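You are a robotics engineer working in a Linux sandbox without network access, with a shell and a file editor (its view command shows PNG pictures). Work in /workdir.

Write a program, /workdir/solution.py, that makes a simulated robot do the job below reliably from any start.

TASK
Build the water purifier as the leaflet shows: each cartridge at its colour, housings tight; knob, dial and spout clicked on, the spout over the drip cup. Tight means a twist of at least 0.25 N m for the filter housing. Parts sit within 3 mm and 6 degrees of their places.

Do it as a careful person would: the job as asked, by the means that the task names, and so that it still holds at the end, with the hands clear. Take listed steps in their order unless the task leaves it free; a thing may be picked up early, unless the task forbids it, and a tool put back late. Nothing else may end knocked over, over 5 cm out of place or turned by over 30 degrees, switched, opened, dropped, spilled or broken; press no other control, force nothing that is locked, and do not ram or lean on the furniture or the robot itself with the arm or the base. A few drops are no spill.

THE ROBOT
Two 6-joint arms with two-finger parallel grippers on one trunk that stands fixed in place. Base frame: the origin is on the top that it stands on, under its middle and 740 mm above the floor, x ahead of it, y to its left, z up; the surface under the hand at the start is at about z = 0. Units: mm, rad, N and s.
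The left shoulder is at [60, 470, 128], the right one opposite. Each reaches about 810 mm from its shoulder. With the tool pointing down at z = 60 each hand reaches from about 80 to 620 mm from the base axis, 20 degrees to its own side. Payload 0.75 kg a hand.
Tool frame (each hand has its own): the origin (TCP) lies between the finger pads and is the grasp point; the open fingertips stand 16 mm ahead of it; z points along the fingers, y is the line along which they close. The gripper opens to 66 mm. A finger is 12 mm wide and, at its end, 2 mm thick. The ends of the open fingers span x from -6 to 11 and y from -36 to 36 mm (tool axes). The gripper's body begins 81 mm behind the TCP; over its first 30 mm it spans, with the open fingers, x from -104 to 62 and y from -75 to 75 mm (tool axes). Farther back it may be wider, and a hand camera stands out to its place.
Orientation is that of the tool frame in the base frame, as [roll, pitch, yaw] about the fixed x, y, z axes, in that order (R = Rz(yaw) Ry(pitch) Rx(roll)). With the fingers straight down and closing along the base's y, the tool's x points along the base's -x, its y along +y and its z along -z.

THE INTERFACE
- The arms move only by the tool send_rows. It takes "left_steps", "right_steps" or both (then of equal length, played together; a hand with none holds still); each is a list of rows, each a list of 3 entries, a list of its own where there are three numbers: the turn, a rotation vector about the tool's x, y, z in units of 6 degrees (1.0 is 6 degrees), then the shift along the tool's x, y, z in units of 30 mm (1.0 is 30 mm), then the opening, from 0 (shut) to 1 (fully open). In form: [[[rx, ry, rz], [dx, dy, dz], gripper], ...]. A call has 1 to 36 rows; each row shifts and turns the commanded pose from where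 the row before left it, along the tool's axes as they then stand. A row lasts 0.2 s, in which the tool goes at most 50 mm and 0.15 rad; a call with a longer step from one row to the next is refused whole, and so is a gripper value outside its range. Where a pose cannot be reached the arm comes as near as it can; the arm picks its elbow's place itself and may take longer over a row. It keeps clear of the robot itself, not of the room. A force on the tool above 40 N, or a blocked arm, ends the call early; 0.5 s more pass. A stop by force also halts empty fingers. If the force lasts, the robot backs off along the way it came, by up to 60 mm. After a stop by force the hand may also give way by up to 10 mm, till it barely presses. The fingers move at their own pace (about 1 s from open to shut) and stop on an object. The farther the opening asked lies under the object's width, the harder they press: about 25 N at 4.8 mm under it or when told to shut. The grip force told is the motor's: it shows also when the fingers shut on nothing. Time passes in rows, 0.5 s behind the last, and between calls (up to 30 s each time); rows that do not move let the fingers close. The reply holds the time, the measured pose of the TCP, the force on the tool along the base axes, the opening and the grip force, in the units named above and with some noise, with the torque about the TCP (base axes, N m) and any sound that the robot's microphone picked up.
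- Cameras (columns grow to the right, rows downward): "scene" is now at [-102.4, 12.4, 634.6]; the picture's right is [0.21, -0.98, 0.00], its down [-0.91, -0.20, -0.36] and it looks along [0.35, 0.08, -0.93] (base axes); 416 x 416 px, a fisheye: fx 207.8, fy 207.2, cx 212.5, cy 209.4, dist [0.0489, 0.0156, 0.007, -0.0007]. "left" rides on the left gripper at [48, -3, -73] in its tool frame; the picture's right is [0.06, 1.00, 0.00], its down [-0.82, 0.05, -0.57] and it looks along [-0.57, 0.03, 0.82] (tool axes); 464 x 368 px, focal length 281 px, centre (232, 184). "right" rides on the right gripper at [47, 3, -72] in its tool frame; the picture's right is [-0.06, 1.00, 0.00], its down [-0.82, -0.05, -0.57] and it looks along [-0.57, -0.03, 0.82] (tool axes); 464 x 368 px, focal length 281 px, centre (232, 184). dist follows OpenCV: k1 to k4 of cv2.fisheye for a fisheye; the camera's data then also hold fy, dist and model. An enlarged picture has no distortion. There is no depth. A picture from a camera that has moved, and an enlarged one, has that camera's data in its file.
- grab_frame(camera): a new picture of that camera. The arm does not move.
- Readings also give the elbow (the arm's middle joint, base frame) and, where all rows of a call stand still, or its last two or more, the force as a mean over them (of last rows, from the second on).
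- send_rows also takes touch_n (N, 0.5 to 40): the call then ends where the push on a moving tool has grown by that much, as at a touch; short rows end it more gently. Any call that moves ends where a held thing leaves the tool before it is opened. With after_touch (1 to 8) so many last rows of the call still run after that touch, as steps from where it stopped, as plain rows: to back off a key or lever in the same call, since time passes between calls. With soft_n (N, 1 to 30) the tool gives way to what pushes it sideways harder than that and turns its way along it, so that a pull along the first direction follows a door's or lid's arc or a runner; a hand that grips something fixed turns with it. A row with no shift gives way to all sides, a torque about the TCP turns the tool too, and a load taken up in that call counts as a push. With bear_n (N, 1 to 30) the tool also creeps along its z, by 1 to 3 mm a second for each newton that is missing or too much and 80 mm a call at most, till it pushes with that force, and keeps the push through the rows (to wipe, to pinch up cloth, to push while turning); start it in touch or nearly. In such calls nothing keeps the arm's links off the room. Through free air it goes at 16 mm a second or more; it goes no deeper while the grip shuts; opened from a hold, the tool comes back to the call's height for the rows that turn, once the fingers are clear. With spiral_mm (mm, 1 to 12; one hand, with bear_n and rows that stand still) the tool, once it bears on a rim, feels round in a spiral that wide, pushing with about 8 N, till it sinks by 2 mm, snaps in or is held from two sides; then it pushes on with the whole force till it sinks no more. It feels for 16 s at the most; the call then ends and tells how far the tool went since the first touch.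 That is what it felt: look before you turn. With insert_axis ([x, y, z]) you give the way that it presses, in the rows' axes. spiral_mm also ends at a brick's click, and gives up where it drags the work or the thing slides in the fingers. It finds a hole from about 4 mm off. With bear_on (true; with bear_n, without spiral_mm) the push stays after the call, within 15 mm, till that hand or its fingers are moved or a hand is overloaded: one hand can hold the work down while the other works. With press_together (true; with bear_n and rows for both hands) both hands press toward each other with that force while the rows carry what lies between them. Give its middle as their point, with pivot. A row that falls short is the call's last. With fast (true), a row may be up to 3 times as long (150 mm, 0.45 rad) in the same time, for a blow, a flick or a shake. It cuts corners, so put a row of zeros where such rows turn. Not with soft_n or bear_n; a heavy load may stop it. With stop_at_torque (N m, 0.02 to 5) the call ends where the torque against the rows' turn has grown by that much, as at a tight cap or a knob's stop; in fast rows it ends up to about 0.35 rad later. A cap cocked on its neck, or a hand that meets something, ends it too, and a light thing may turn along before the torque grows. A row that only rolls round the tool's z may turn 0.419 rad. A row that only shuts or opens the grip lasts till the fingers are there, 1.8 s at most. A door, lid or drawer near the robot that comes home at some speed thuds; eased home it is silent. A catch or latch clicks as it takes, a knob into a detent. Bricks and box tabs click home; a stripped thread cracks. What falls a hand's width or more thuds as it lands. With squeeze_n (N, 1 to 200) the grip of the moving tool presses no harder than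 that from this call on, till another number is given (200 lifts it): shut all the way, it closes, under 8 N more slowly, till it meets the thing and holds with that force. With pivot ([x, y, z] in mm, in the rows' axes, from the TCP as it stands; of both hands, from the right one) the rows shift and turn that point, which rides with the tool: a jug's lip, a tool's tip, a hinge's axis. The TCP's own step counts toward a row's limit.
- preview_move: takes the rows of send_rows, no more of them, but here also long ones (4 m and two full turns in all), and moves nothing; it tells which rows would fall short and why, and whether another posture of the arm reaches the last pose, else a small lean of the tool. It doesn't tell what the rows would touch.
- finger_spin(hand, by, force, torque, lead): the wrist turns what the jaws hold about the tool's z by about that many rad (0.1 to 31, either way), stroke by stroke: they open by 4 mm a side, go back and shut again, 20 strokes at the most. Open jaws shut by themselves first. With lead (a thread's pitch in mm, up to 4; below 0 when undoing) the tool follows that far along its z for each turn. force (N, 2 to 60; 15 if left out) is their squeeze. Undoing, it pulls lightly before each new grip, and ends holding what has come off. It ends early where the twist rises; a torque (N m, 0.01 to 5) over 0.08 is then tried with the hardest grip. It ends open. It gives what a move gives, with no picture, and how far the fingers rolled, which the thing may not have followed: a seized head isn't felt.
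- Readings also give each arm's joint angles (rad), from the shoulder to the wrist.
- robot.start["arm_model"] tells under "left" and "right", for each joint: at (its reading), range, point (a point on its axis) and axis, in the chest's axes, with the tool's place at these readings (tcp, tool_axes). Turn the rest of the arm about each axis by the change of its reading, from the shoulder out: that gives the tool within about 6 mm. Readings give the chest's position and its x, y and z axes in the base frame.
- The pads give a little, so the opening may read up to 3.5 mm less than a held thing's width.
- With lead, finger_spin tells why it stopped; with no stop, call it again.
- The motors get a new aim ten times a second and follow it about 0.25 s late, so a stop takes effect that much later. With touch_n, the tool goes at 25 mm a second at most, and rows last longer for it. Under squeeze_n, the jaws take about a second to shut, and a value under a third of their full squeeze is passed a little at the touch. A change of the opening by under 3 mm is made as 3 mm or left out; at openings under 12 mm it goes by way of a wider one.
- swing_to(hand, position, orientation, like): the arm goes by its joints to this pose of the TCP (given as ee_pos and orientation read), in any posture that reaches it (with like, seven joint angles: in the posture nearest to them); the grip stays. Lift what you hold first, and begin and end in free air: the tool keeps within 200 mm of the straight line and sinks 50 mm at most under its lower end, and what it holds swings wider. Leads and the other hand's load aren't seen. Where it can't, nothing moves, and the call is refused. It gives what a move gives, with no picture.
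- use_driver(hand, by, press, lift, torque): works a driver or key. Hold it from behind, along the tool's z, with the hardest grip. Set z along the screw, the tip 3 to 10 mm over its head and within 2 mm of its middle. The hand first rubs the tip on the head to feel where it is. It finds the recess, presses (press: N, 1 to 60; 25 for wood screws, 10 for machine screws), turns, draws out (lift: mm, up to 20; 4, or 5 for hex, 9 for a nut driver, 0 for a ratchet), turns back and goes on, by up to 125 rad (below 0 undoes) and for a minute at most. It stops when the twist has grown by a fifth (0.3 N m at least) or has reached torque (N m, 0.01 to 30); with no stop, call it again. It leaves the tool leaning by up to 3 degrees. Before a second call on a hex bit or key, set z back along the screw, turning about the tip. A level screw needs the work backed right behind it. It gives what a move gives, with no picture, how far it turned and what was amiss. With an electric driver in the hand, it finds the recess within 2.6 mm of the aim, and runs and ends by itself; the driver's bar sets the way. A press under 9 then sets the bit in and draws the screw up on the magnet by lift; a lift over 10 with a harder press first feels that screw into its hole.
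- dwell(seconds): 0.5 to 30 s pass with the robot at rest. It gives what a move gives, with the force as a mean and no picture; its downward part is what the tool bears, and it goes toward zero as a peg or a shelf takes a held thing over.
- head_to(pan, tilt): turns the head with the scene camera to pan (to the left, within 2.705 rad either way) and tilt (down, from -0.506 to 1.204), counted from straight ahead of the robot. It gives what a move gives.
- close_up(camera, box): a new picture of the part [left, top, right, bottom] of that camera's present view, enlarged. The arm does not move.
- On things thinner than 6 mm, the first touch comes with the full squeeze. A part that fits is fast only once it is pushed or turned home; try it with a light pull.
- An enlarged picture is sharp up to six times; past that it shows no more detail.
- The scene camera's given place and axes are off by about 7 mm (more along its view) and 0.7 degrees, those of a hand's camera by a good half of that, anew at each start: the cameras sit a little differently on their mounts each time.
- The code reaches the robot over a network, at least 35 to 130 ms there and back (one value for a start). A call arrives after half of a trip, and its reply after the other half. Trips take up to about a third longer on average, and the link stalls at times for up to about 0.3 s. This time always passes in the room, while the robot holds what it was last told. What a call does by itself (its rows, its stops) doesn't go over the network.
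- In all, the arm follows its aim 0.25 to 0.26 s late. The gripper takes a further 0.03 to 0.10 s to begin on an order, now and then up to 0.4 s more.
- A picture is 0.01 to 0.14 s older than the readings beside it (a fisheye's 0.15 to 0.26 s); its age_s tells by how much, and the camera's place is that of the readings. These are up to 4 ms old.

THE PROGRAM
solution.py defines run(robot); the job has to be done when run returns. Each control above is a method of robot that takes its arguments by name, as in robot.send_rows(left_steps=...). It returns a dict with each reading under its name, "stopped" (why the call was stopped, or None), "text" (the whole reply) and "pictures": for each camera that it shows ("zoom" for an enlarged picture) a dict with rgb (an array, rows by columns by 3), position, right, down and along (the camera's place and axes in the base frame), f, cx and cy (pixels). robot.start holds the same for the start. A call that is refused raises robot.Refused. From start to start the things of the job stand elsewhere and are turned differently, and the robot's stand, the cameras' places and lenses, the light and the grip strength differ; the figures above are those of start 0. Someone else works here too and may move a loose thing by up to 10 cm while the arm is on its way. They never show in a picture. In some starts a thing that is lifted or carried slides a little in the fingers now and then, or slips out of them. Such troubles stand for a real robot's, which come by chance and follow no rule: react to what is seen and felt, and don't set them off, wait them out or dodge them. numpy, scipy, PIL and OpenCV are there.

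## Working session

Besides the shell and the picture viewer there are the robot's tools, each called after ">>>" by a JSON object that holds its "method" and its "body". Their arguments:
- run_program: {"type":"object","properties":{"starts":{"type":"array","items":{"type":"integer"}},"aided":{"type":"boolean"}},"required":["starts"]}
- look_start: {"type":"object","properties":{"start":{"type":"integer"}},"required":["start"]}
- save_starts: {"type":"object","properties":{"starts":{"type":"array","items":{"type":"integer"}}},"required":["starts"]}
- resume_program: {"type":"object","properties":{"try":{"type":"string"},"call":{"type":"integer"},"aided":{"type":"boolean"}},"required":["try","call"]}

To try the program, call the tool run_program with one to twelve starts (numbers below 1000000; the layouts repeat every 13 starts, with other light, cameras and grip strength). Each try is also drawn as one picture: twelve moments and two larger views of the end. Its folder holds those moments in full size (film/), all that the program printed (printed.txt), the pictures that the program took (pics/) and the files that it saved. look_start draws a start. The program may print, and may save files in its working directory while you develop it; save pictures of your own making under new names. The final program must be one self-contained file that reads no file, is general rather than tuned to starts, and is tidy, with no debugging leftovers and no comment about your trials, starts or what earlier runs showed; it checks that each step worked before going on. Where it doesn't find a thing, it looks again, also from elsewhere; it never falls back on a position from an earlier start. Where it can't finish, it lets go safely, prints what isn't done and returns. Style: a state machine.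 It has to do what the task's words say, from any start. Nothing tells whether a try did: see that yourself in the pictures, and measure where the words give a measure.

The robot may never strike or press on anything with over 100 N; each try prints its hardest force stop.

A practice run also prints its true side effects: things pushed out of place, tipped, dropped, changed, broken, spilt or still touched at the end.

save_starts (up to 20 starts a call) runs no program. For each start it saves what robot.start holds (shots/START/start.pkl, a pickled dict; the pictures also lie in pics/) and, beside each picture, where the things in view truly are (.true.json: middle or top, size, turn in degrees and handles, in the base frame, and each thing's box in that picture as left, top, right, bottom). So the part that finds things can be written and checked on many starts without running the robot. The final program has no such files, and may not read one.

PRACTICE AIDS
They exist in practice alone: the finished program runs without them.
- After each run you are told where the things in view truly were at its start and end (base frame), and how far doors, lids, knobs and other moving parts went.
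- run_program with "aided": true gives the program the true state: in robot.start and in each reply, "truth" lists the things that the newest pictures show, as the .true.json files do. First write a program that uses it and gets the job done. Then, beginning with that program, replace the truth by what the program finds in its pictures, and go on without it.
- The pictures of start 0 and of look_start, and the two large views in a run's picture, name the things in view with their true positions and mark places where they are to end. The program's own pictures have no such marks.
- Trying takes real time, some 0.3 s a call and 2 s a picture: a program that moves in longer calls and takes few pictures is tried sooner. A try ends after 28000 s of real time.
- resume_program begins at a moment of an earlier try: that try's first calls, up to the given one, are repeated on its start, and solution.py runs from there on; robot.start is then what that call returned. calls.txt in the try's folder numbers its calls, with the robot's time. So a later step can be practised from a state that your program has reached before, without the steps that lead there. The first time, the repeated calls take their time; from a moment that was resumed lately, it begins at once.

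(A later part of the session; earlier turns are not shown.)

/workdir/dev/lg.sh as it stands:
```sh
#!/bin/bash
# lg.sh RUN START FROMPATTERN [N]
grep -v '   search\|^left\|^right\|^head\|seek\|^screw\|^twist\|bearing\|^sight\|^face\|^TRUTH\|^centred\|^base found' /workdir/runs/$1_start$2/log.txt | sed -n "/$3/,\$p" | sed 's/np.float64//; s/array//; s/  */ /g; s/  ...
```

```bash
cd /workdir/dev; cat src/65_scan.py
```

```text
# ---------------------------------------------------------- finding things

# The scores that are needed to believe that a part lies in some way.
USUAL, ON_STUB, FALLEN, LEANING = 0.42, 0.5, 0.55, 0.6


def tones(view):
    """Per pixel: how much lighter and how much bluer it is than the bare table around it."""
    small = np.log(cv2.resize(view.rgb, None, fx=1 / 8, fy=1 / 8, interpolation=cv2.INTER_AREA).clip(4))
    shown = cv2.resize(view.free, small.shape[1::-1], interpolation=cv2.INTER_AREA)[..., None]
    table = np.median(small[shown[..., 0] > 0.9], axis=0)
    for reach, width in ((30, 0.2), (16, 0.1), (9, 0.06), (6, 0.05)):
        off = small - table
        unlike = (off ** 2 + 8 * (off - off.mean(2, keepdims=True)) ** 2).mean(2, keepdims=True)
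        weight = shown * np.exp(-unlike / width ** 2)
        table = table + blurred(weight * off, reach) / (blurred(weight, reach)[..., None] + 0.01)
    tone = np.log(blurred(view.rgb, 1.0).clip(4)) - cv2.resize(table, view.rgb.shape[1::-1])
    return np.dstack([tone.mean(2), tone[..., 2] - tone[..., 0]]).astype(np.float32)


def changes(view, before):
    """Where a picture differs from an earlier one from the same place, or where that one showed nothing."""
    step = np.log(blurred(view.rgb, 1.0).clip(4) / blurred(before.rgb, 1.0).clip(4))
    step = np.abs(step - np.median(step[::5, ::5], axis=(0, 1))).max(2)
    return cv2.dilate(((blurred(step, 1.5) > 0.07) | (before.free < 1)).astype(np.float32), np.ones((5, 5)))


def postures(shape):
    """The ways in which a shape rests on a level top over the origin: as it is laid out, and after a fall."""
    if shape is SPOUT:
        return [], [turned(lying(shape), 6)]
    upright, inverted, sideways = np.eye(4)[None], flipped(shape)[None], turned(lying(shape), 7.5)
    return {RING: ([upright], []), CARTRIDGE: ([upright], [sideways[:24]]),
            HOUSING: ([sideways, upright], [inverted])}.get(shape, ([upright], [inverted, sideways]))


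def tumbles(shape):
    """The ways in which a shape may lean on something, a little over the origin."""
    if shape is SPOUT:
        tilts = rotation(np.c_[grid((-0.2, 0, 0.2), (-0.3, 0, 0.3)), np.zeros(9)])
        axes = turned(pose_of(tilts[:, None] @ lying(shape)[:, :3, :3]).reshape(-1, 4, 4), 9)[:, :3, :3]
    else:
        count = int(shape.size ** 2 / 11)
        slopes = np.arccos(np.linspace(0.99, {RING: 0.3, CARTRIDGE: 0}.get(shape, -0.9), count))
        axes = turn(2, np.arange(count) * 2.4) @ turn(1, slopes)
    return pose_of(axes, UP * 15 - axes @ shape.centre)


def settled(bench, shape, pose):
    """The pose nearest to this one in which a shape rests on a level top."""
    ways, middle = np.concatenate(sum(postures(shape), [])), carry(pose, shape.centre)[:2]
    if shape in (RING, CARTRIDGE):
        ways = np.concatenate([ways, ways @ flipped(shape)])
    likeness = (ways * pose)[:, :3, 2 * shape.round:3].sum((1, 2))
    return shifted(ways[likeness.argmax()], np.r_[middle, bench.floor(middle[None])])


def rested(shape, pose, eye, solids, reach=75):
    """The pose moved along the line of sight till the shape meets something."""
    poses = shifted(pose, span(reach, 1.5)[:, None] * unit(carry(pose, shape.centre) - eye))
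    points = spread_over(poses, surface_points(shape, 24))
    return poses[np.argmax(np.minimum(clearance(points, solids), points[..., 2].min(-1)) < -0.5)]


def surfaced(shape, pose, eye, slack=5.0):
    """The pose drawn back along the line of sight if it has the shape deeper in the table than errors explain."""
    sunk, way = -slack - carry(pose, surface_points(shape))[:, 2].min(), eye - carry(pose, shape.centre)
    return shifted(pose, max(sunk, 0) * way / max(way[2], 40))


def distinct(shape, poses):
    """Of the poses near the first one, those that are unlike all before them."""
    kept = []
    for pose in poses:
        gaps = [(np.linalg.norm(carry(pose, shape.centre) - carry(other, shape.centre)),
                 pose[:3, 2] @ other[:3, 2]) for other in kept]
        if not gaps or gaps[0][0] < 50 and all(gap > 8 or parallel < 0.97 for gap, parallel in gaps):
            kept.append(pose)
    return kept


class Scan:
    """A picture of the table in which the things of the job are looked for."""
    spots = grid(np.arange(-80, 700, 2.5), np.arange(-620, 621, 2.5))

    def __init__(self, view, bench, before=None):
        self.view, self.bench = view, bench
        self.changed = None if before is None else changes(view, before)
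        self.tones = tones(view)
        self.places = np.c_[self.spots, bench.floor(self.spots)]
        self.telling = np.ones_like(view.free)  # how much a pixel's colour tells of a loose thing
        for label in BASE.labels[1:]:
            corners = view.project(carry(bench.base, label + grid((-34, 34), (-9, 9), [0])))[0]
            cv2.fillConvexPoly(self.telling, cv2.convexHull(corners.clip(-2e4, 2e4).astype(np.int32)), 0.45)
        self.telling *= view.free

    def coloured(self, colour, known=()):
        """The pixels of a colour, but for those that the known parts account for."""
        low, high = zip(*colour)
        mask = (cv2.inRange(self.tones, low, high) > 0) * self.telling
        for part in known:
            shape = part.kind.shape
            for pixel, depth in zip(*self.view.project(carry(part.pose, shape.samples))):
                radius = int(shape.size / 13 * self.view.f / max(depth, 50) + 0.5)
                cv2.circle(mask, pixel.clip(-2e4, 2e4).astype(int).tolist(), radius, 0, -1)
        return mask

    def seen(self, points, solids):
        """Which of the points the picture shows."""
        seen = self.view.shows(points)
        for solid in solids:
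            seen &= ~solid.hides(points, self.view.eye, 0.0)
        return seen

    def judge(self, shape, mask, pose, others, tilt=0.004):
        """Fits a shape near a pose. Returns how well it matches (at most 1) and the fit."""
        fit = fit_shape([self.view], shape, pose, [tilt, tilt, 0.08, 5, 5, 0.5], 4, others)
        samples = carry(fit.pose, shape.samples)
        seen = self.seen(samples, others)
        if not seen.any() or min(clearance(samples, others), samples[:, 2].min()) < -4:
            return 0.0, fit
        share = look_up(mask, self.view.project(samples[seen])[0]).mean()
        return fit.found * min(share / 0.75, 1) * min(fit.visible / 0.7, 1) ** 0.5, fit

    def search(self, shape, mask, ways, others, places, free=False):
        """Matches of a shape in one of the given ways at one of the places. If it is free, it
        may be nearer or farther, and lean on whatever is there."""
        near = blurred(mask, 0.7 * shape.radius * self.view.f / self.view.eye[2])
        centres = places + UP * carry(ways[0], shape.centre)[2]
        keep = look_up(near, self.view.project(centres)[0]) > 0.06
        if places is self.places:
            keep[keep] = clearance(centres[keep, None], others) > 0
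        sifted, poses, sigma = [], [], 1.5 if len(ways) == 1 else 2.0
        for way, some in product(ways, np.array_split(places[keep], keep.sum() // 5000 + 1)):
            pixels = self.view.project(some[:, None] + carry(way, shape.samples[::2]))[0]
            poses.append(shifted(way, some[look_up(mask, pixels).mean(1) > 0.4 + 0.15 * free]).astype(np.float32))
            if sum(map(len, poses)) > 150000:
                sifted, poses = [*sifted, promising(self.view, shape, np.concatenate(poses), sigma)], []
        if sifted and poses:
            poses = [promising(self.view, shape, np.concatenate(poses), sigma)]
        guesses = best_poses(self.view, shape, np.concatenate(sifted + poses), sigma, 12 + 12 * free, 6)
        if free:
            guesses = [rested(shape, pose, self.view.eye, others) for pose in guesses]
            guesses = [pose for pose in guesses if clearance(carry(pose, surface_points(shape, 24)), others) < 7]
        return [self.judge(shape, mask, pose, others, 0.08 if free else 0.004) for pose in guesses]

    def find_leaflet(self):
        """The leaflet as a leaning card and the stand behind it, by its lower edge."""
        bright = cv2.morphologyEx(self.coloured(PALE), cv2.MORPH_OPEN, np.ones((3, 3))).astype(np.uint8)
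        outline = self.view.project(carry(self.bench.base, grid((-166, 166), (-79, 79), (0, DECK))))[0]
        cv2.fillConvexPoly(bright, cv2.convexHull(outline.astype(np.int32)), 0)
        _, labels, stats, _ = cv2.connectedComponentsWithStats(bright)
        card = labels == 1 + np.argmax((stats[1:, cv2.CC_STAT_TOP] < 8) * stats[1:, cv2.CC_STAT_AREA])
        columns = np.flatnonzero(card.any(0))
        rays = self.view.rays(np.c_[columns, len(card) - card[::-1, columns].argmax(0)])
        edge = self.view.eye - rays * self.view.eye[2] / rays[:, 2:]
        slope = theilslopes(edge[:, 0], edge[:, 1])[0]
        offset = np.median(edge[:, 0] - slope * edge[:, 1])
        edge = edge[np.abs(edge[:, 0] - slope * edge[:, 1] - offset) < 6, 1]
        middle, half = (edge.min() + edge.max()) / 2, np.ptp(edge) / 2 + 5
        foot = pose_of(turn(2, -np.arctan(slope)), (offset + slope * middle, middle, 0))
        return [box((0, -half, -5), (150, half, 320)).placed(foot @ pose_of(turn(1, 30 * DEG)))]

    def find_base(self):
        """Follows the base if it has been shifted."""
        bench = self.bench
        for steps in (np.zeros((1, 6)), grid([0], [0], span(0.5, 0.025), span(120, 4), span(120, 4), [0])):
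            for pose in best_poses(self.view, BASE, nudged(bench.base, steps), 2.5, 3, 10):
                on_it = [solid.placed(pose @ inverse(bench.base))
                         for part in bench.parts if part.home for solid in part.solids]
                fit = fit_shape([self.view], BASE, pose, [0.002, 0.002, 0.03, 6, 6, 0.5], 6, on_it)
                if fit.visible < 0.04 and len(steps) == 1:
                    return
                if fit.found > 0.55 and fit.visible > 0.04:
                    say('head base %.2f %.2f' % (fit.found, fit.visible), step_between(bench.base, fit.pose) * (150, 150, 150, 1, 1, 1))  #dev
                    if np.linalg.norm(step_between(bench.base, fit.pose) * (150, 150, 150, 1, 1, 1)) > 2.5:
                        bench.move_base(level(fit.pose))
                    return
        raise Trouble("the base is not to be seen")

    def find_stand(self, shape):
        """Finds the rings' board or the spout's block, unless it is still where it was."""
        stands = self.bench.stands
        known = stands.pop(shape, None)
        others = self.bench.solids(*(part for part in self.bench.parts if not part.home))
        wood = self.coloured(WOOD)
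        if known is None or self.judge(shape, wood, known, others)[0] < 0.25:
            places = self.places[::3] * (1, 1, 0)
            matches = self.search(shape, wood, turned(np.eye(4), 4)[:45], others, places)
            score, fit = max(matches, key=lambda match: match[0], default=(0.0, None))
            known = fit.pose if score > 0.25 else known
        if known is not None:
            stands[shape] = known
        self.places = np.c_[self.spots, self.bench.floor(self.spots)]

    def still_there(self, part):
        """Whether a part lies where it is thought to, or may lie hidden there."""
        others = self.bench.solids(part)
        score, fit = self.judge(part.kind.shape, self.coloured(part.colour), part.pose, others)
        hidden = self.seen(carry(part.pose, part.kind.shape.samples), others).mean() < 0.5
        return hidden or score > 0.35 and np.linalg.norm(step_between(part.pose, fit.pose)[3:]) < 8

    def chances(self, part):
        """How a part may lie, the usual ways first: the score that is needed, the ways and the places."""
        shape, stands = part.kind.shape, self.bench.stands
        usual, fallen = postures(shape)
        yield from ((USUAL, ways, self.places) for ways in usual)
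        if shape is SPOUT and PEG_BLOCK in stands:
            around = stands[PEG_BLOCK][:3, 3] + grid(span(24, 2), span(24, 2), [0])
            yield USUAL, turned(pose_of(SPOUT_ON_PEG[:3, :3], UP * SPOUT_ON_PEG[2, 3]), 5), around
        if part.losses:
            seats = np.array([carry(self.bench.base, twin.seat[:3, 3]) for twin in self.bench.twins(part)])
            if shape is SPOUT:
                yield ON_STUB, np.vstack([turned(np.eye(4), 4), turned(shifted(SPOUT_LOOSE, 3 * UP), 4)]), seats
            else:
                yield USUAL, np.eye(4)[None], seats + UP * part.kind.drop * (shape is HOUSING)
        yield from ((FALLEN, ways, self.places if shape.round else self.places * (1, 1, 0)) for ways in fallen)
        if part.losses:
            near = np.linalg.norm(self.spots - part.losses[0][:2, 3], axis=1) < (120 if self.changed is None else 400)
            yield LEANING, tumbles(shape), self.places[near][::1 if shape.round else 3]

    def find_part(self, part):
        """Looks for a part all over the picture. Poses that have been followed up in vain count less."""
        shape, others, matches = part.kind.shape, self.bench.solids(part), []
        known = [other for other in self.bench.parts if part.losses and other.pose is not None and other.is_like(part)]
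        for needed, ways, places in self.chances(part):
            if matches and needed > USUAL and not part.losses:
                break
            moved = part.losses and self.changed is not None
            vague = moved or needed == ON_STUB or shape is CUP and part.losses and needed > USUAL
            mask = self.coloured(WIDER.get(part.colour, part.colour) if vague else part.colour, known)
            if moved:
                mask *= self.changed
            for score, fit in self.search(shape, mask, ways, others, places, needed == LEANING):
                missed = sum(np.linalg.norm((fit.pose - pose)[:3, 2:] * (25, 1)) < 10 for pose in part.leads)
                score *= fit.evenness if needed > USUAL else 1
                merit = score - 0.8 * needed - 0.15 * missed
                score > 0.3 and say('   search', part.name, needed, '%.2f' % score, fit.pose[:3, 3], fit.pose[:3, 2], '%.2f %.2f w%.2f' % (fit.found, fit.visible, fit.worst))  #dev
                if score > needed * (0.8 if moved else 1):
                    matches.append((merit, fit.pose))
        if matches:
            poses = [pose for _, pose in sorted(matches, key=lambda match: -match[0])]
            part.pose, part.rivals = poses[0], distinct(shape, poses)[1:10] * bool(part.losses)
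            part.leads += (part.pose,) * bool(part.losses)

    def find_loose_things(self):
        """Checks the stands and the loose parts that are known, and looks for the others, the tall ones first."""
        for shape in (RING_BOARD, PEG_BLOCK):
            self.find_stand(shape)
        loose = [part for part in self.bench.parts if not part.home]
        for part in loose:
            checkable = part.pose is not None and not part.fallen and not self.bench.entry(part, part.pose)
            if checkable and not self.still_there(part):
                part.pose = None
        for part in sorted(loose, key=lambda part: (part.kind is not FILTER, -part.kind.shape.size)):
            if part.pose is None:
                self.find_part(part)
```

```bash
cd /workdir/dev; W=200 ./lg.sh 057 86 'PLAN drip cup' 42; grep 'TRUTH drip' /workdir/runs/057_start86/log.txt | cut -c1-150 | head -5
```

```text
PLAN drip cup right merit 2.01 (([ 330., -100.]), (0.0)) leans 24 24 from [ 207. -367.92 -0. ] truth [ 0.5 3.5 -0. 0.2 0. ]
654:approach 656:locate 658:grasp grasp err 0.4 opening 52.8 force 32.7 shift [1.36 0.95 0.77]
665:lift grip 0.76/0.81 vis 0.83 [ 0.16 0.23 0.09 0.55 -0.16 1.05] opening 52.8 truth [ 5.7 -1.9 -2.5 1.1 1. ] before [ 6.3 -1.2 -1.7 1.3 1. ]
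668:bring 669:align grip 0.71/0.74 vis 0.84 [-0.34 -0.75 -0.14 -0.22 -0.44 -0.28] opening 52.8 truth [ 3.1 -1.4 -1.6 1.2 1. ] before [ 3. -0.8 -1.8 0.4 1. ]
671:set_down down to -2 [ 0.43 -0.19 -1.18] [0.0, 0.0, 0.0]
673:release 675:inspect 677:survey 686:plan PLAN drip cup left merit 1.05 seat leans 16 16 from [330.24 -99.44 -1.13] truth [ 3.3 -1.2 -1.1 0.4 0. ]
686:approach 688:locate 690:grasp grasp err 0.9 opening 53.2 force 32.6 shift [ 1.05 -0.25 0.52]
698:lift grip 0.64/0.70 vis 0.83 [ 0.25 0.13 -0.04 1.88 0.2 0.68] opening 53.2 truth [ 1.6 0.3 -2.4 0.4 0. ] before [ 2.6 -1. -1.2 0.4 0. ]
701:bring 702:align grip 0.58/0.56 vis 0.84 [ 0.07 -0.18 -0.06 -0.05 -0.25 -0.2 ] opening 53.2 truth [-0.4 -3.2 -0.5 0.2 0. ] before [-0.2 -3.2 -0.7 0.2 0. ]
705:insert down to -2 [-0.51 -0.58 2.1 ] [-2.6, 6.2, 1.4]
down to -2 [-0.59 -0.36 1.94] [-2.2, 5.2, 1.7]
711:release 713:inspect 715:choose 715:survey 724:plan PLAN drip grille left merit 1.43 seat leans 24 24 from [398. 352.65 -0.03] truth [-1.1 0.1 -0.5 0. 0. ]
724:approach 726:locate 728:grasp grasp err 0.5 opening 44.8 force 33.4 shift [-0.29 0.29 -1.02]
736:lift grip 0.85/0.85 vis 0.76 [ 0.26 -0.08 -0.11 -0.69 0.05 -1.58] opening 44.8 truth [-4.2 1.3 -1.5 0.1 0. ] before [-4.2 1.3 -3.2 0.4 0. ]
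739:bring 740:align grip 0.87/0.95 vis 0.76 [ 0.11 -0.07 -0.06 0.13 -0.14 0.25] opening 44.8 truth [-0.8 -2.9 -0.7 0.1 0. ] before [-0.7 -3. -0.4 0. 0. ]
743:insert down to 0 [-0.61 -0.52 2.6 ] [-1.0, 1.0, 0.8]
down to 0 [ 0.15 -0.64 2.43] [0.4, -0.2, 2.2]
749:release 751:inspect TROUBLE inspect the drip grille has not stayed where it was put
753:retreat 756:choose 756:survey  ! 757 None ['heard: thud, thud']
BENCH off [('drip grille', ([-328.8, -181. , -0.4, 0. , 180. ]))]
765:visit 765:plan PLAN drip grille left merit 0.86 seat leans 43 43 from [ -1.44 188.66 0.08] truth [-328.8 -181. -0.4 0. 180. ]
765:approach 767:locate fallen: level 0.74 leaning 0.75 [-342.7 -189.2 -5.9 179.3 180. ] [-342.3 -189. -6. 176.4 180. ]
769:plan PLAN drip grille left merit 0.11 (([413.18, 383.18]), (-135.00000000000003)) leans 49 42 from [-14.82 180.67 4.29] truth [-342.3 -189.1 -5.2 179.3 180. ]
769:approach 771:locate fallen: level 0.37 leaning 0.48 [-351.4 -192.8 2.2 179.9 180. ] [-351.7 -188.6 7.6 163.7 180. ]
TROUBLE locate the drip grille is not where it was
773:retreat 776:choose 776:survey 785:visit 786:review fallen: level 0.89 leaning 0.89 [ -4.2 -0.1 -1.3 179.4 180. ] [ -2.7 -0.5 -1.5 171.5 180. ]
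788:plan PLAN drip grille left merit 1.07 (([410. , 375.5]), (90.0)) leans 38 53 from [323.28 369.63 8.16] truth [ -4.2 -0.1 -1.3 179.4 180. ]
788:approach 790:locate fallen: level 0.85 leaning 0.86 [ -4.8 -0. -1.1 179.8 180. ] [ -6.5 0.7 -2.3 174.2 180. ]
792:grasp grasp err 0.9 opening 0.0 force 24.0 shift [0.08 0.46 0.4 ]
TROUBLE grasp the drip grille is not in the fingers
795:retreat 798:review fallen: level 0.32 leaning 0.56 [ 0.5 0.9 -3.4 179.6 180. ] [ 2.2 -3.2 6.6 129.3 180. ]
800:plan PLAN drip grille left merit 1.29 (([413.18, 383.18]), (-135.00000000000003)) leans 3 42 from [312.47 371.22 18.31] truth [ 4. -3.9 10.5 129.3 180. ]
800:approach 802:locate fallen: level 0.21 leaning 0.77 [ 1.6 -6.7 16.1 89.7 180. ] [ -3.3 0.6 14.4 153. 180. ]
804:plan PLAN drip grille left merit 1.23 (([413.18, 383.18]), (-135.00000000000003)) leans 21 42 from [304.09 376.78 23.45] truth [ -3.3 0.6 14.4 153. 180. ]
804:approach 806:locate fallen: level 0.97 leaning 0.67 [ -5.1 -1.8 -1.3 179.5 180. ] [ -5.4 4.9 10.7 164.4 180. ]
808:plan PLAN drip grille left merit 1.05 (([410. , 375.5]), (90.0)) leans 37 53 from [301.5 376.27 8.25] truth [ -5.1 -1.8 -1.3 179.5 180. ]
808:approach 810:locate fallen: level 0.80 leaning 0.82 [ -5.7 -0.2 -1. 179.7 180. ] [ -7.3 0. -1.4 173.4 180. ]
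812:grasp grasp err 0.6 opening 44.8 force 32.4 shift [-0.22 0.25 0.66]
816:lift grip 0.93/0.93 vis 0.79 [-0.35 -0.29 -0.25 1.12 -0.21 2.1 ] opening 44.8 truth [ -5.6 -0.4 -1.6 179.2 179. ] before [ -3.4 -0.3 -0.6 179.6 179. ]
819:bring 820:align grip 0.94/0.94 vis 0.78 [-0.11 0.5 -0.07 0.26 0.83 -1.38] opening 44.8 truth [-5.6 0.5 -0.6 91. 92. ] before [-4.7 1.7 -1.2 90.5 92. ]
822:set_down down to -2 [-0.04 0.14 -0.57] [-5.1, 3.5, 1.7]
824:release 826:inspect 828:survey 837:plan PLAN drip grille left merit 1.40 seat leans 50 37 from [409.28 374.88 23.15] truth [-5.4 0.1 0.4 87.4 90. ]
TRUTH drip cup  base [265.0, 42.0, 28.0] -179.0
TRUTH drip cup [122. -37.] z[26.0, 48.0] tilt 0 yaw 209 base [265.0, 42.0, 28.0] -179.0
TRUTH drip grille [114. -60.] z[92.0, 110.0] tilt 8 yaw 322 base [265.0, 42.0, 28.0] -179.0
TRUTH drip grille  base [265.0, 42.0, 28.0] -179.0
TRUTH drip grille [120. -35.] z[26.0, 35.0] tilt 0 yaw 162 base [265.0, 42.0, 28.0] -179.0
```

```bash
cd /workdir/dev; wc -l src/*.py; cat src/80_job.py | sed -n 1,420p
```

```text
   153 src/10_geometry.py
   384 src/20_shapes.py
   255 src/30_vision.py
   347 src/40_arm.py
   178 src/50_planning.py
   269 src/55_bench.py
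   173 src/60_survey.py
   259 src/65_scan.py
   884 src/80_job.py
  2902 total
# ----------------------------------------------------------------- the job

MOST_STARTS, MOST_TRIES = 10, 30  # a try is a plan or a setback with one part
THREAD = 2 * np.pi * BOWL.drop / PITCH  # how far a housing turns till it meets its ring
TWIST = 0.55  # N m at the wrist, which leaves the housing's share well over what is asked
# The pushes for a click: downward, and away from the shoulder to free what friction holds.
CLICK_PUSHES = (8, 0), (16, 0), (22, 0), (26, 0), (29, 0), (31, 4), (31, -4), (34, 3), (34, -3), (35, 0)
PROBES = [far * turn(2, angle * DEG)[:, 0] for far, first in ((1, 0), (1.8, 30))
          for angle in first + np.array([0, 120, 240, 300, 60, 180])] + [np.zeros(3)]
SEARCH_SPOTS = ((280, 80), (480, 100), (450, 340), (260, 300), (330, 520), (120, 220))
HEAD_POSES = ((0.0, 1.0), (0.35, 0.85), (-0.35, 1.15))
# The hands' views of the base for the calibration: lean, roll, distance and place along the base.
CALIBRATION_VIEWS = ((0.2, 0, 260, 0), (0.1, 1.3, 210, -50), (0.1, -1.3, 210, 50), (-0.55, 2.6, 220, 0),
                     (-0.55, -2.6, 220, 0), (0.45, 0, 240, 0), (-0.2, 0, 260, 0))


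class Job:
    """The state machine. Each state is a method that returns the next state."""

    def __init__(self, robot):
        self.rig = Rig(robot)
        self.head = HeadCamera(self.rig)
        self.calibration = self.bench = None
        self.last_survey = None  # the head's picture from before a part went missing
        self.part = self.move = self.stroke = None
        self.grip = None  # the held part's pose in the tool's frame
        self.bias = np.eye(4)  # from where the base is to where the working hand finds it
        self.false_starts = 0

    @property
    def arm(self):
        return self.move.arm

    @property
    def kind(self):
        return self.part.kind

    @property
    def goal(self):
        return self.bias @ self.move.goal

    @property
    def entry(self):
        return self.bench.entry(self.part, self.move.goal)

    # moving about

    def other(self, arm):
        return self.rig.arms[arm is self.rig.arms[0]]

    def obstacles(self, arm):
        solids = self.other(arm).solids()
        if self.grip is None:
            return solids + (self.bench.solids() if self.bench else [])
        if arm is not self.arm:
            solids += [solid.placed(self.arm.pose @ self.grip) for solid in self.kind.shape.solids]
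        return solids + self.bench.solids(self.part)

    def go(self, arm, pose):
        """Takes a hand, with what it holds, to a pose through free air."""
        if not arm.aim_known:
            arm.rest()
        points = hand_points(arm.opening)
        if self.grip is not None and arm is self.arm:
            points = np.vstack([points, carry(self.grip, surface_points(self.kind.shape))])
        arm.travel(plan_path(arm, arm.solve(pose)[0], points, self.obstacles(arm)))

    def park(self, but=None):
        """Takes the hands out of each other's way and out of the head camera's view."""
        for arm in self.rig.arms:
            rest = pose_of(tool_axes(0, 0), arm.told_shoulder + (230, -30 * arm.sign, 170))
            if arm is not but and np.linalg.norm(step_between(arm.pose, rest)[3:]) > 40:
                self.go(arm, rest)

    def viewpoints(self, arm, target, axes, distances):
        """Of the tool poses that point the camera at a target, those that the arm can take with room to spare."""
        ahead = carry(arm.mount, unit(np.array([0, -0.2, 1])) * distances[:, None])
        poses = pose_of(axes, target - (axes @ ahead[..., None])[..., 0])
        poses = poses[arm.solve(poses)[1] > 0.05]
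        return poses[arm_clearance(arm, arm.solve(poses)[0], hand_points(FULL_OPENING), self.obstacles(arm), 60) > 55]

    def aim_camera(self, arm, target, lean, roll, distance):
        """Points a hand's camera at a target, about as asked. Returns whether the arm can do that."""
        bearing = np.arctan2(*(target - arm.shoulder)[1::-1])
        rolled, farther, pitch = grid((1, 0.8), (0, 50, -30), 0.15 * np.arange(5)).T
        axes = turn(2, bearing) @ turn(1, -pitch) @ tool_axes(roll * rolled, lean)
        poses = self.viewpoints(arm, target, axes, distance + farther)
        if len(poses):
            self.go(arm, poses[0])
        return len(poses) > 0

    def tool_for(self, goal):
        """The tool's pose that has the held part at a goal."""
        if not self.kind.shape.round:
            return goal @ inverse(self.grip)
        axes = self.move.put[:3, :3]
        axes = swing(axes @ self.grip[:3, 2], goal[:3, 2]) @ axes
        return pose_of(axes, goal[:3, 3] - axes @ self.grip[:3, 3])

    def over_goal(self, height):
        return shifted(self.tool_for(self.goal), UP * height)

    def goal_in_reach(self):
        return self.arm.solve(np.array([self.over_goal(0), self.over_goal(self.entry + HOVER)]))[1].min() > -0.1

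    def back_away(self):
        """Takes the open hand off a part: back along the fingers if the arm can, else upward."""
        arm = self.arm
        ways = np.array([backed(arm.pose), backed(arm.pose, 40), shifted(arm.pose, 45 * UP)])
        able = arm.solve(ways)[1] > -0.1
        if able.any():
            arm.glide(ways[able.argmax()], 60)

    def centre(self, height):
        """Brings the held part's foot to so far over its goal, and well onto the goal's axis."""
        self.arm.glide(self.over_goal(height), 30, touch_n=20)
        error = self.arm.settle(self.over_goal(height), 0.6, self.grip[:3, 3], upright=0.25)
        say('centred %.1f' % error, self.held_miss())  #dev

    def descend(self, height):
        """Lowers the held part till its foot is so far over its goal. Returns how much is left of the way."""
        for _ in range(2):
            self.arm.follow(self.arm.line(self.over_goal(height), 22), free=False, touch_n=20)
            self.check_hold()
            say('down to %.0f' % height, self.held_miss(), self.arm.reads('contact_force'))  #dev
            if self.held_miss()[2] - height < 1.5 or self.arm.reads("contact_force")[2] > 8:
                break
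        return self.held_miss()[2] - height

    def feel_down(self, height, pitch):
        """Lowers the held part; where it stands on something, lifts it and tries a pitch or two to the sides."""
        bias = self.bias
        for probe in PROBES[:2 + self.part.tries] if self.kind is SWAN_NECK else PROBES:
            left = self.descend(height)
            if left < 3.5:
                return
            self.bias = shifted(bias, pitch * probe)
            self.centre(height + left + 4)
        raise Trouble(f"the {self.part.name} does not go on")

    def push_to_click(self):
        arm, start = self.arm, self.arm.pose[2, 3]
        if not self.clicked():
            arm.press([out * arm.outward - down * UP for down, out in CLICK_PUSHES],
                      lambda: self.clicked() or arm.pose[2, 3] < start - 28)

    def swivel_path(self):
        """Joints that turn the held spout about its foot to its goal, the way round that is clear of the housings;
        None if the arm cannot go that way."""
        arm, held = self.arm, self.arm.pose @ self.grip
        seat = self.bench.base @ self.part.seat
        start, end = ((heading(inverse(seat) @ pose) + np.pi / 2) % (2 * np.pi) - np.pi / 2
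                      for pose in (held, self.move.goal))
        axes = seat[:3, :3] @ turn(2, np.linspace(start, end, int(abs(end - start) / 0.06) + 3))
        path, room = arm.solve(pose_of(axes, held[:3, 3]) @ inverse(self.grip))
        gap = arm_clearance(arm, path, hand_points(arm.opening), self.obstacles(arm))
        say('swivel', round(start / DEG), round(end / DEG), 'room %.2f gap %.1f step %.2f' % (room.min(), gap.min(), np.abs(np.diff(path, axis=0)).max()))  #dev
        able = room.min() > -0.1 and gap.min() > 4 and np.abs(np.diff([arm.joints, *path], axis=0)).max() < 0.3
        return path if able else None

    def along_stroke(self, angles, turned):
        """Joints at angles of the screwing stroke, for a housing that has been turned on so far."""
        steps = np.asarray(angles) / SPIN_STEP
        before = np.clip(steps.astype(int), 0, len(self.stroke.tools) - 2)
        sunk = -UP * np.minimum(np.broadcast_to(turned, steps.shape), THREAD)[:, None] * PITCH / (2 * np.pi)
        a, b = (self.arm.solve(shifted(self.stroke.tools[before + i], sunk))[0] for i in (0, 1))
        return a + (b - a) * (steps - before)[:, None]

    # looking and feeling

    def holds(self):
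        return -4 < self.arm.opening - self.kind.width < 2.5

    def holds_by_edges(self):
        """Whether only the fingers' edges have the spout's tube. After some tries, less will do."""
        return self.kind is SWAN_NECK and self.arm.opening < (8.8 if len(self.part.tried) < 4 else 7.5)

    def check_hold(self):
        if not self.holds():
            raise Trouble(f"the {self.part.name} is not in the fingers")

    def clicked(self):
        return [sound for sound in self.rig.sounds if sound in ("snap", "pop")][-1:] == ["snap"]

    def is_on_stub(self, pose):
        return np.linalg.norm((self.bench.base @ self.part.seat - pose)[:3, 3]) < 12

    def held_miss(self):
        """How far the held part's foot is from its goal."""
        return (self.arm.pose @ self.grip)[:3, 3] - self.goal[:3, 3]

    def lay_out(self, view):
        """Starts the picture of the table afresh."""
        self.bench = Bench(self.rig.arms, self.calibration.base)
        scan = Scan(view, self.bench)
        scan.find_base()
        self.bench.fixtures += scan.find_leaflet()
        scan.find_loose_things()

    def close_look(self, pose):
        return self.arm.close_look(carry(pose, self.kind.shape.centre), self.kind.shape.size)

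    def outlooks(self, target, marks, weights=None):
        """The free hand's poses for looking at a target, where they look from, and how much they see of the marks."""
        arm = self.other(self.arm)
        bearings, leans, distances = grid(np.arange(0, 360, 12) * DEG, (0.2, 0.45, 0.7, 0.95), (240, 310, 400, 520)).T
        poses = self.viewpoints(arm, target, tool_axes(bearings, leans), distances)
        eyes = (poses @ arm.mount)[:, :3, 3]
        blockers = self.bench.solids(self.part) + self.arm.solids()
        hidden = [np.average(np.any([solid.hides(marks, eye, 2.0) for solid in blockers], 0), weights=weights)
                  for eye in eyes]
        return poses, eyes - target, 1 - np.array(hidden)

    def look_from(self, pose, target, size):
        """The free hand's pictures of a target that the working hand is at."""
        arm = self.other(self.arm)
        self.go(arm, pose)
        views = arm.close_look(target, size)
        for view, points in product(views, self.arm.outline()):
            view.cover(points, view.f / 70)
        return views

    def side_look(self):
        """The free hand's picture of the held part, as nearly along the fingers' line as it can be had."""
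        shape, held = self.kind.shape, self.arm.pose @ self.grip
        target, marks = carry(held, shape.centre * 0.8), carry(held, surface_points(shape)[::3])
        poses, ways, shown = self.outlooks(target, marks, np.exp(-marks[:, 2] / 60))
        if not len(poses):
            return []
        merit = shown * (0.3 + np.abs(unit(ways) @ self.arm.pose[:3, 1])) - np.linalg.norm(ways, axis=1) / 1500
        views = self.look_from(poses[merit.argmax()], target, 1.2 * shape.size)
        self.park(but=self.arm)
        base = self.bias @ self.bench.base
        seen = self.fit_base(views[0], base, [0.003, 0.003, 0.005, 2, 2, 1])
        if seen is not None:
            views[-1].pose = base @ inverse(seen) @ views[-1].pose
        return views[-1:]

    def stub_looks(self):
        """The free hand's pictures of the spout's stub and what is over it, from two sides well apart."""
        target = self.goal[:3, 3] + 22 * UP
        marks = target + np.c_[13 * turn(2, np.arange(40) * 2.4)[:, :2, 0], np.linspace(-17, 30, 40)]
        poses, ways, shown = self.outlooks(target, marks)
        if not len(poses):
            return []
        merit = shown ** 2 - np.linalg.norm(ways, axis=1) / 1500 - 0.5 * np.abs(unit(ways)[:, 2] - 0.5)
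        apart = np.linalg.norm(np.cross(unit(ways)[:, None], unit(ways)), axis=-1)
        pair = np.unravel_index(np.argmax(merit[:, None] + merit + 1.5 * np.minimum(apart, 0.85)), apart.shape)
        say('pair', shown[list(pair)], ways[list(pair)].round().tolist(), apart[pair])  #dev
        return (self.look_from(poses[i], target, 70) for i in set(pair))

    def fit_base(self, view, base, spread):
        """The pose of the base in a picture of the part's seat, or None."""
        seat = pose_of(place=self.part.seat[:3, 3])
        blockers = self.bench.built() + [solid.placed(self.arm.pose @ self.grip) for solid in self.kind.shape.blinds]
        fit = fit_shape([view], About(BASE, seat[:3, 3]), base @ seat, spread, 3.5, blockers)
        say('base found %.2f vis %.2f' % (fit.found, fit.visible), step_between(base @ seat, fit.pose) / [DEG, DEG, DEG, 1, 1, 1], 'sd', np.sqrt(np.diag(np.linalg.inv(fit.information + np.diag([1e5, 1e5, 4e4, .7, .7, 2]))))[3:]); show('base', view, [(About(BASE, seat[:3, 3]), fit.pose)])  #dev
        return fit.pose @ inverse(seat) if fit.found > 0.4 and fit.visible > 0.02 else None

    def sight(self, pose, doubt, heights, tilt, expected=False, views=None):
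        """Fits the part within so many mm of a pose, near one of the heights over it, and tilted by about so much."""
        shape, views = self.kind.shape, views or self.close_look(pose)
        spun = shape.round and (abs(pose[2, 2]) > 0.9 or tilt > 0.1)
        turns, axes = ([0.0], pose[:3, :3]) if spun else (span(0.15, 0.03 + tilt / 3), np.eye(3))
        tilts, shifts = span(2 * tilt, 0.07), span(doubt, 1.5 + 5 * tilt)
        about = pose_of(place=carry(pose, shape.centre))
        leans = nudged(about, np.pad(grid(tilts, tilts, turns) @ axes.T, ((0, 0), (0, 3)))) @ inverse(about) @ pose
        guesses = shifted(leans[:, None], grid(shifts, shifts, heights)).astype(np.float32).reshape(-1, 4, 4)
        spread = [tilt, tilt, max(tilt, 0.03), min(doubt / 2, 4), min(doubt / 2, 4), 2 if len(heights) > 1 else 0.5]
        fit = seek_shape(views, shape, guesses, spread, self.bench.solids(self.part), likely=[pose] * expected)
        if self.part.fallen and shape.mark and fit.outline > 0.45 and shows_other_end(views[-1], shape, fit.pose):
            fit = fit_shape(views, shape, fit.pose @ flipped(shape), spread, 2.5, self.bench.solids(self.part))
        say('sight', self.part.name, 'found %.2f/%.2f w%.2f vis %.2f' % (fit.found, fit.outline, fit.worst, fit.visible), step_between(pose, fit.pose) / [DEG, DEG, DEG, 1, 1, 1], 'truth', versus(self, fit.pose)); show('sight', views[-1], [(shape, fit.pose)])  #dev
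        return fit

    def sight_upright_spout(self):
        """Seen edge-on, the spout tells little of how far off it is; the base or the block under it tells more."""
        pose, seat, on_stub = self.part.pose, self.part.seat, self.is_on_stub(self.part.pose)
        shape, support = (BASE, self.bench.base) if on_stub else (PEG_BLOCK, self.bench.stands.get(PEG_BLOCK))
        if support is None:
            return self.sight(pose, 9, [0], 0.006)
        guesses = nudged(support, grid([0], [0], span(0.04, 0.02), span(8, 1.5), span(8, 1.5), [0]))
        blockers = [solid for part in self.bench.parts if part.pose is not None for solid in part.solids]
        fit = seek_shape([self.arm.look()], shape, guesses, [0.003, 0.003, 0.02, 3, 3, 0.7], blockers)
        sure = fit.found > 0.75 and fit.visible > 0.04 if on_stub else fit.found > 0.9 and fit.visible > 0.2
        upon = inverse(support) @ pose
        say('support', on_stub, '%.2f %.2f' % (fit.found, fit.visible), step_between(support, fit.pose)[3:])  #dev
        if on_stub:
            upon = pose_of(turn(2, heading(upon)), seat[:3, 3] + 3 * UP) @ SPOUT_LOOSE
            return self.sight((fit.pose if sure else support) @ upon, 2 if sure else 3, [0], 0.006, expected=True)
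        if not sure:
            return self.sight(pose, 9, [0], 0.006)
        peg = SPOUT_ON_PEG[:3, 3] * (-np.sign(upon[0, 3]), 1, 1)
        upon = pose_of(turn(2, heading(upon)) @ SPOUT_ON_PEG[:3, :3], peg)
        return self.sight(fit.pose @ upon, 2.5, [0], 0.006, expected=True)

    def sight_fallen(self):
        """Fits a part that may lie anyhow. It is taken to rest on a level top unless it clearly leans."""
        part, shape, views = self.part, self.kind.shape, self.close_look(self.part.pose)
        poses, part.rivals = [part.pose, *part.rivals], ()

        def merit(fit):
            return (0.7 * fit.outline + 0.3 * fit.found) * fit.evenness * min(fit.visible / 0.3, 1) ** 0.5

        level = max((self.sight(pose, 12, span(2 * shape.round, 2), 0.012, views=views)
                     for pose in distinct(shape, [settled(self.bench, shape, pose) for pose in poses])), key=merit)
        fits = [self.sight(pose, 12, span(6, 3), 0.11, True, views) for pose in poses]
        if max(map(merit, [level, *fits])) < 0.55 + 0.25 * (shape is RING) and shape.round:
            fits.append(self.sight(part.pose, 15, span(12, 6), 0.25, views=views))
        leaning = max(fits, key=merit)
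        if shape is SPOUT:  # its thin outline tells little of how far off it is
            others = self.bench.solids(part)
            pose = rested(shape, leaning.pose, views[0].eye, others, 36)
            leaning = fit_shape(views, shape, pose, [0.05, 0.05, 0.05, 2, 2, 0.5], 5, others)
        say('fallen: level %.2f leaning %.2f' % (merit(level), merit(leaning)), versus(self, level.pose), versus(self, leaning.pose))  #dev
        return level if merit(level) > merit(leaning) - (0.1 if shape.round else 0.15) else leaning

    def find_close_by(self):
        """Finds the loose part about where it is thought to be. Returns by what step that has changed."""
        part = self.part
        if self.kind is SWAN_NECK and self.bench.entry(part, part.pose):
            fit = self.sight_upright_spout()
        elif part.fallen or part.tried or self.kind is SWAN_NECK:
            fit = self.sight_fallen()
        else:
            fit = self.sight(part.pose, 12, span(6, 2), 0.006 if part.pose[2, 2] > 0.999 else 0.02)
        if fit.outline * (fit.evenness if part.losses else 1) < 0.5:
            part.lose(part.pose)
            raise Trouble(f"the {part.name} is not where it was")
        pose = surfaced(self.kind.shape, fit.pose, carry(self.arm.pose, self.arm.mount[:3, 3]))
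        step, part.pose = step_between(part.pose, pose), pose
        return step

    def measure_grip(self):
        """Finds how the part sits in the fingers. Returns whether it has slid far."""
        tool, pinch = self.arm.pose, pose_of(place=carry(inverse(self.grip), PINCH))
        views = (self.side_look() if self.kind.long else []) + self.close_look(tool @ self.grip)
        shape = About(self.kind.shape, pinch[:3, 3])
        slides = span(min(self.kind.shape.height / 2 + 4, 24), 1.5)
        guesses = tool @ nudged(self.grip @ pinch, grid([0], span(0.4, 0.04), [0], slides, [0], slides))
        sway = 0.05 if self.kind.wall else 0.015
        fit = seek_shape(views, shape, guesses, [sway, 0.04, sway, 2, 0.7, 2], self.bench.solids(self.part),
                         tool[:3, :3], [tool @ self.grip @ pinch])
        slide = step_between(self.grip @ pinch, inverse(tool) @ fit.pose)
        say('grip %.2f/%.2f vis %.2f' % (fit.found, fit.outline, fit.visible), slide / [DEG, DEG, DEG, 1, 1, 1], 'opening', self.arm.opening, 'truth', versus(self, fit.pose @ inverse(pinch)), 'before', versus(self, tool @ self.grip)); show('grip', views[-1], [(shape, fit.pose)]); self.kind.long and show('side', views[0], [(shape, fit.pose)])  #dev
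        if fit.outline < 0.45:
            return False
        self.grip = inverse(tool) @ fit.pose @ inverse(pinch)
        return np.linalg.norm(slide[:3]) > 0.15 or np.linalg.norm(slide[3:]) > 7

    def measure_socket(self):
        """Finds how the held spout stands to its stub, and takes that for its grip. Returns by how much it was off."""
        stub = self.bias @ self.bench.base @ pose_of(place=BASE.stub)
        information, pull = np.diag(1 / np.square([0.03, 0.03, 0.005, 3, 3, 3])), np.zeros(6)
        built = [solid for solid in self.bench.built() if np.linalg.norm((solid.pose - stub)[:2, 3]) > 20]
        for views in self.stub_looks():
            held, axes = self.arm.pose @ self.grip, views[0].pose[:3, :3]
            around = grid(span(9, 0.9), span(9, 0.9), [0]) @ axes.T
            blockers = built + [solid.placed(held) for solid in SOCKET.solids]
            seat = seek_shape(views, STUB_IN_COLLAR, shifted(stub, around), [0.002] * 3 + [3, 3, 0.5], blockers, axes, [stub])
            spigot = fit_shape(views[-1:], SPIGOT, seat.pose, [0.002] * 3 + [0.2, 0.1, 0.1], 1.0, blockers, axes=axes)
            show('wide', views[0], [(SPIGOT, stub), (SPOUT, held)]); show('stub', views[-1], [(SPIGOT, stub), (SPOUT, held)]); before = step_between(stub, seat.pose)[3:] @ axes; pickle.dump((held, stub, [(b.pose, b.half) for b in built]), open('k%04d.pkl' % SPY[0].n, 'wb'))  #dev
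            for view in views:
                view.pose = shifted(view.pose, (stub - spigot.pose)[:3, 3])
            leaning = nudged(held, np.outer(span(0.15, 0.025), np.r_[axes[:, 2], 0, 0, 0]))
            fit = seek_shape(views, SPOUT, shifted(leaning[:, None], around).reshape(-1, 4, 4),
                             [0.01, 0.01, 0.05, 4, 4, 0.5], built, axes, [held])
            say('socket', 'stub %.2f/%.2f vis %.2f' % (seat.found, seat.outline, seat.visible), before, step_between(seat.pose, spigot.pose)[3:] @ axes, 'spout %.2f/%.2f vis %.2f' % (fit.found, fit.outline, fit.visible), step_between(held, fit.pose)[:3] @ axes / DEG, step_between(held, fit.pose)[3:] @ axes); show('socket', views[-1], [(SPOUT, fit.pose), (STUB_IN_COLLAR, stub)])  #dev
            if min(seat.found, fit.outline) > 0.45:
                information += fit.information
                pull += fit.information @ step_between(held, fit.pose)
        step = np.linalg.solve(information, pull)
        say('line-up', step / [DEG, DEG, DEG, 1, 1, 1], 'miss', self.held_miss())  #dev
        self.grip = inverse(self.arm.pose) @ nudged(self.arm.pose @ self.grip, step)
        return np.linalg.norm(step * (60, 60, 0, 1, 1, 0.3))

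    def measure_goal(self):
        """Finds the base by the hand that holds the part over it, or else checks it by the head."""
        base = self.bench.base
        seen = self.fit_base(self.arm.look(), base, [0.003, 0.003, 0.005, 1.2, 1.2, 0.7])
        if seen is not None:
            self.bias = seen @ inverse(base)
            return
        Scan(self.head.look(), self.bench).find_base()
        if self.bench.base is not base:
            self.move.goal = self.bench.base @ inverse(base) @ self.move.goal
            raise Trouble("the base has been shifted")

    # states: getting ready

    def orient(self):
        """Finds the base and what stands around it."""
        self.park()
        self.head.turn_to(*HEAD_POSES[self.false_starts % len(HEAD_POSES)])
        view = self.head.look()
        fit = find_base(view)
        say('base', fit.pose[:3, 3], heading(fit.pose) / DEG, fit.found, fit.visible)  #dev
        if fit.found < 0.5:
            raise Trouble("the base is not to be seen")
        self.calibration = Calibration(self.rig.arms, self.head, view, fit)
        self.lay_out(view)
        return self.calibrate

    def calibrate(self):
        """Lets each hand look at its fingers, and at the base from several sides."""
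        calibration = self.calibration
        for arm in self.rig.arms:
            fingers_seen, seen = calibration.see_fingers(arm), 0
            calibration.solve()
            for lean, roll, distance, along in CALIBRATION_VIEWS:
                if self.aim_camera(arm, carry(calibration.base, (along, 0, DECK)), lean, roll, distance):
                    fingers_seen = fingers_seen or calibration.see_fingers(arm)
                    seen += calibration.see_base(arm, (0.16, 0.08, 0.05)[min(seen, 2)])
                    say(arm.side, fingers_seen, seen, arm.offsets * 100, step_between(arm.told_mount, arm.mount) * [100, 100, 100, 1, 1, 1], calibration.base[:2, 3], heading(calibration.base) / DEG)  #dev
            self.park()
            if seen < 4 - bool(self.false_starts) or not fingers_seen:
                raise Trouble(f"the {arm.side} hand has not seen enough to be calibrated")
        say('misses', np.linalg.norm(calibration.misses(calibration.state)[39:].reshape(-1, 6), axis=1))  #dev
        self.lay_out(self.head.look())
        if self.bench.base is not calibration.base:
```

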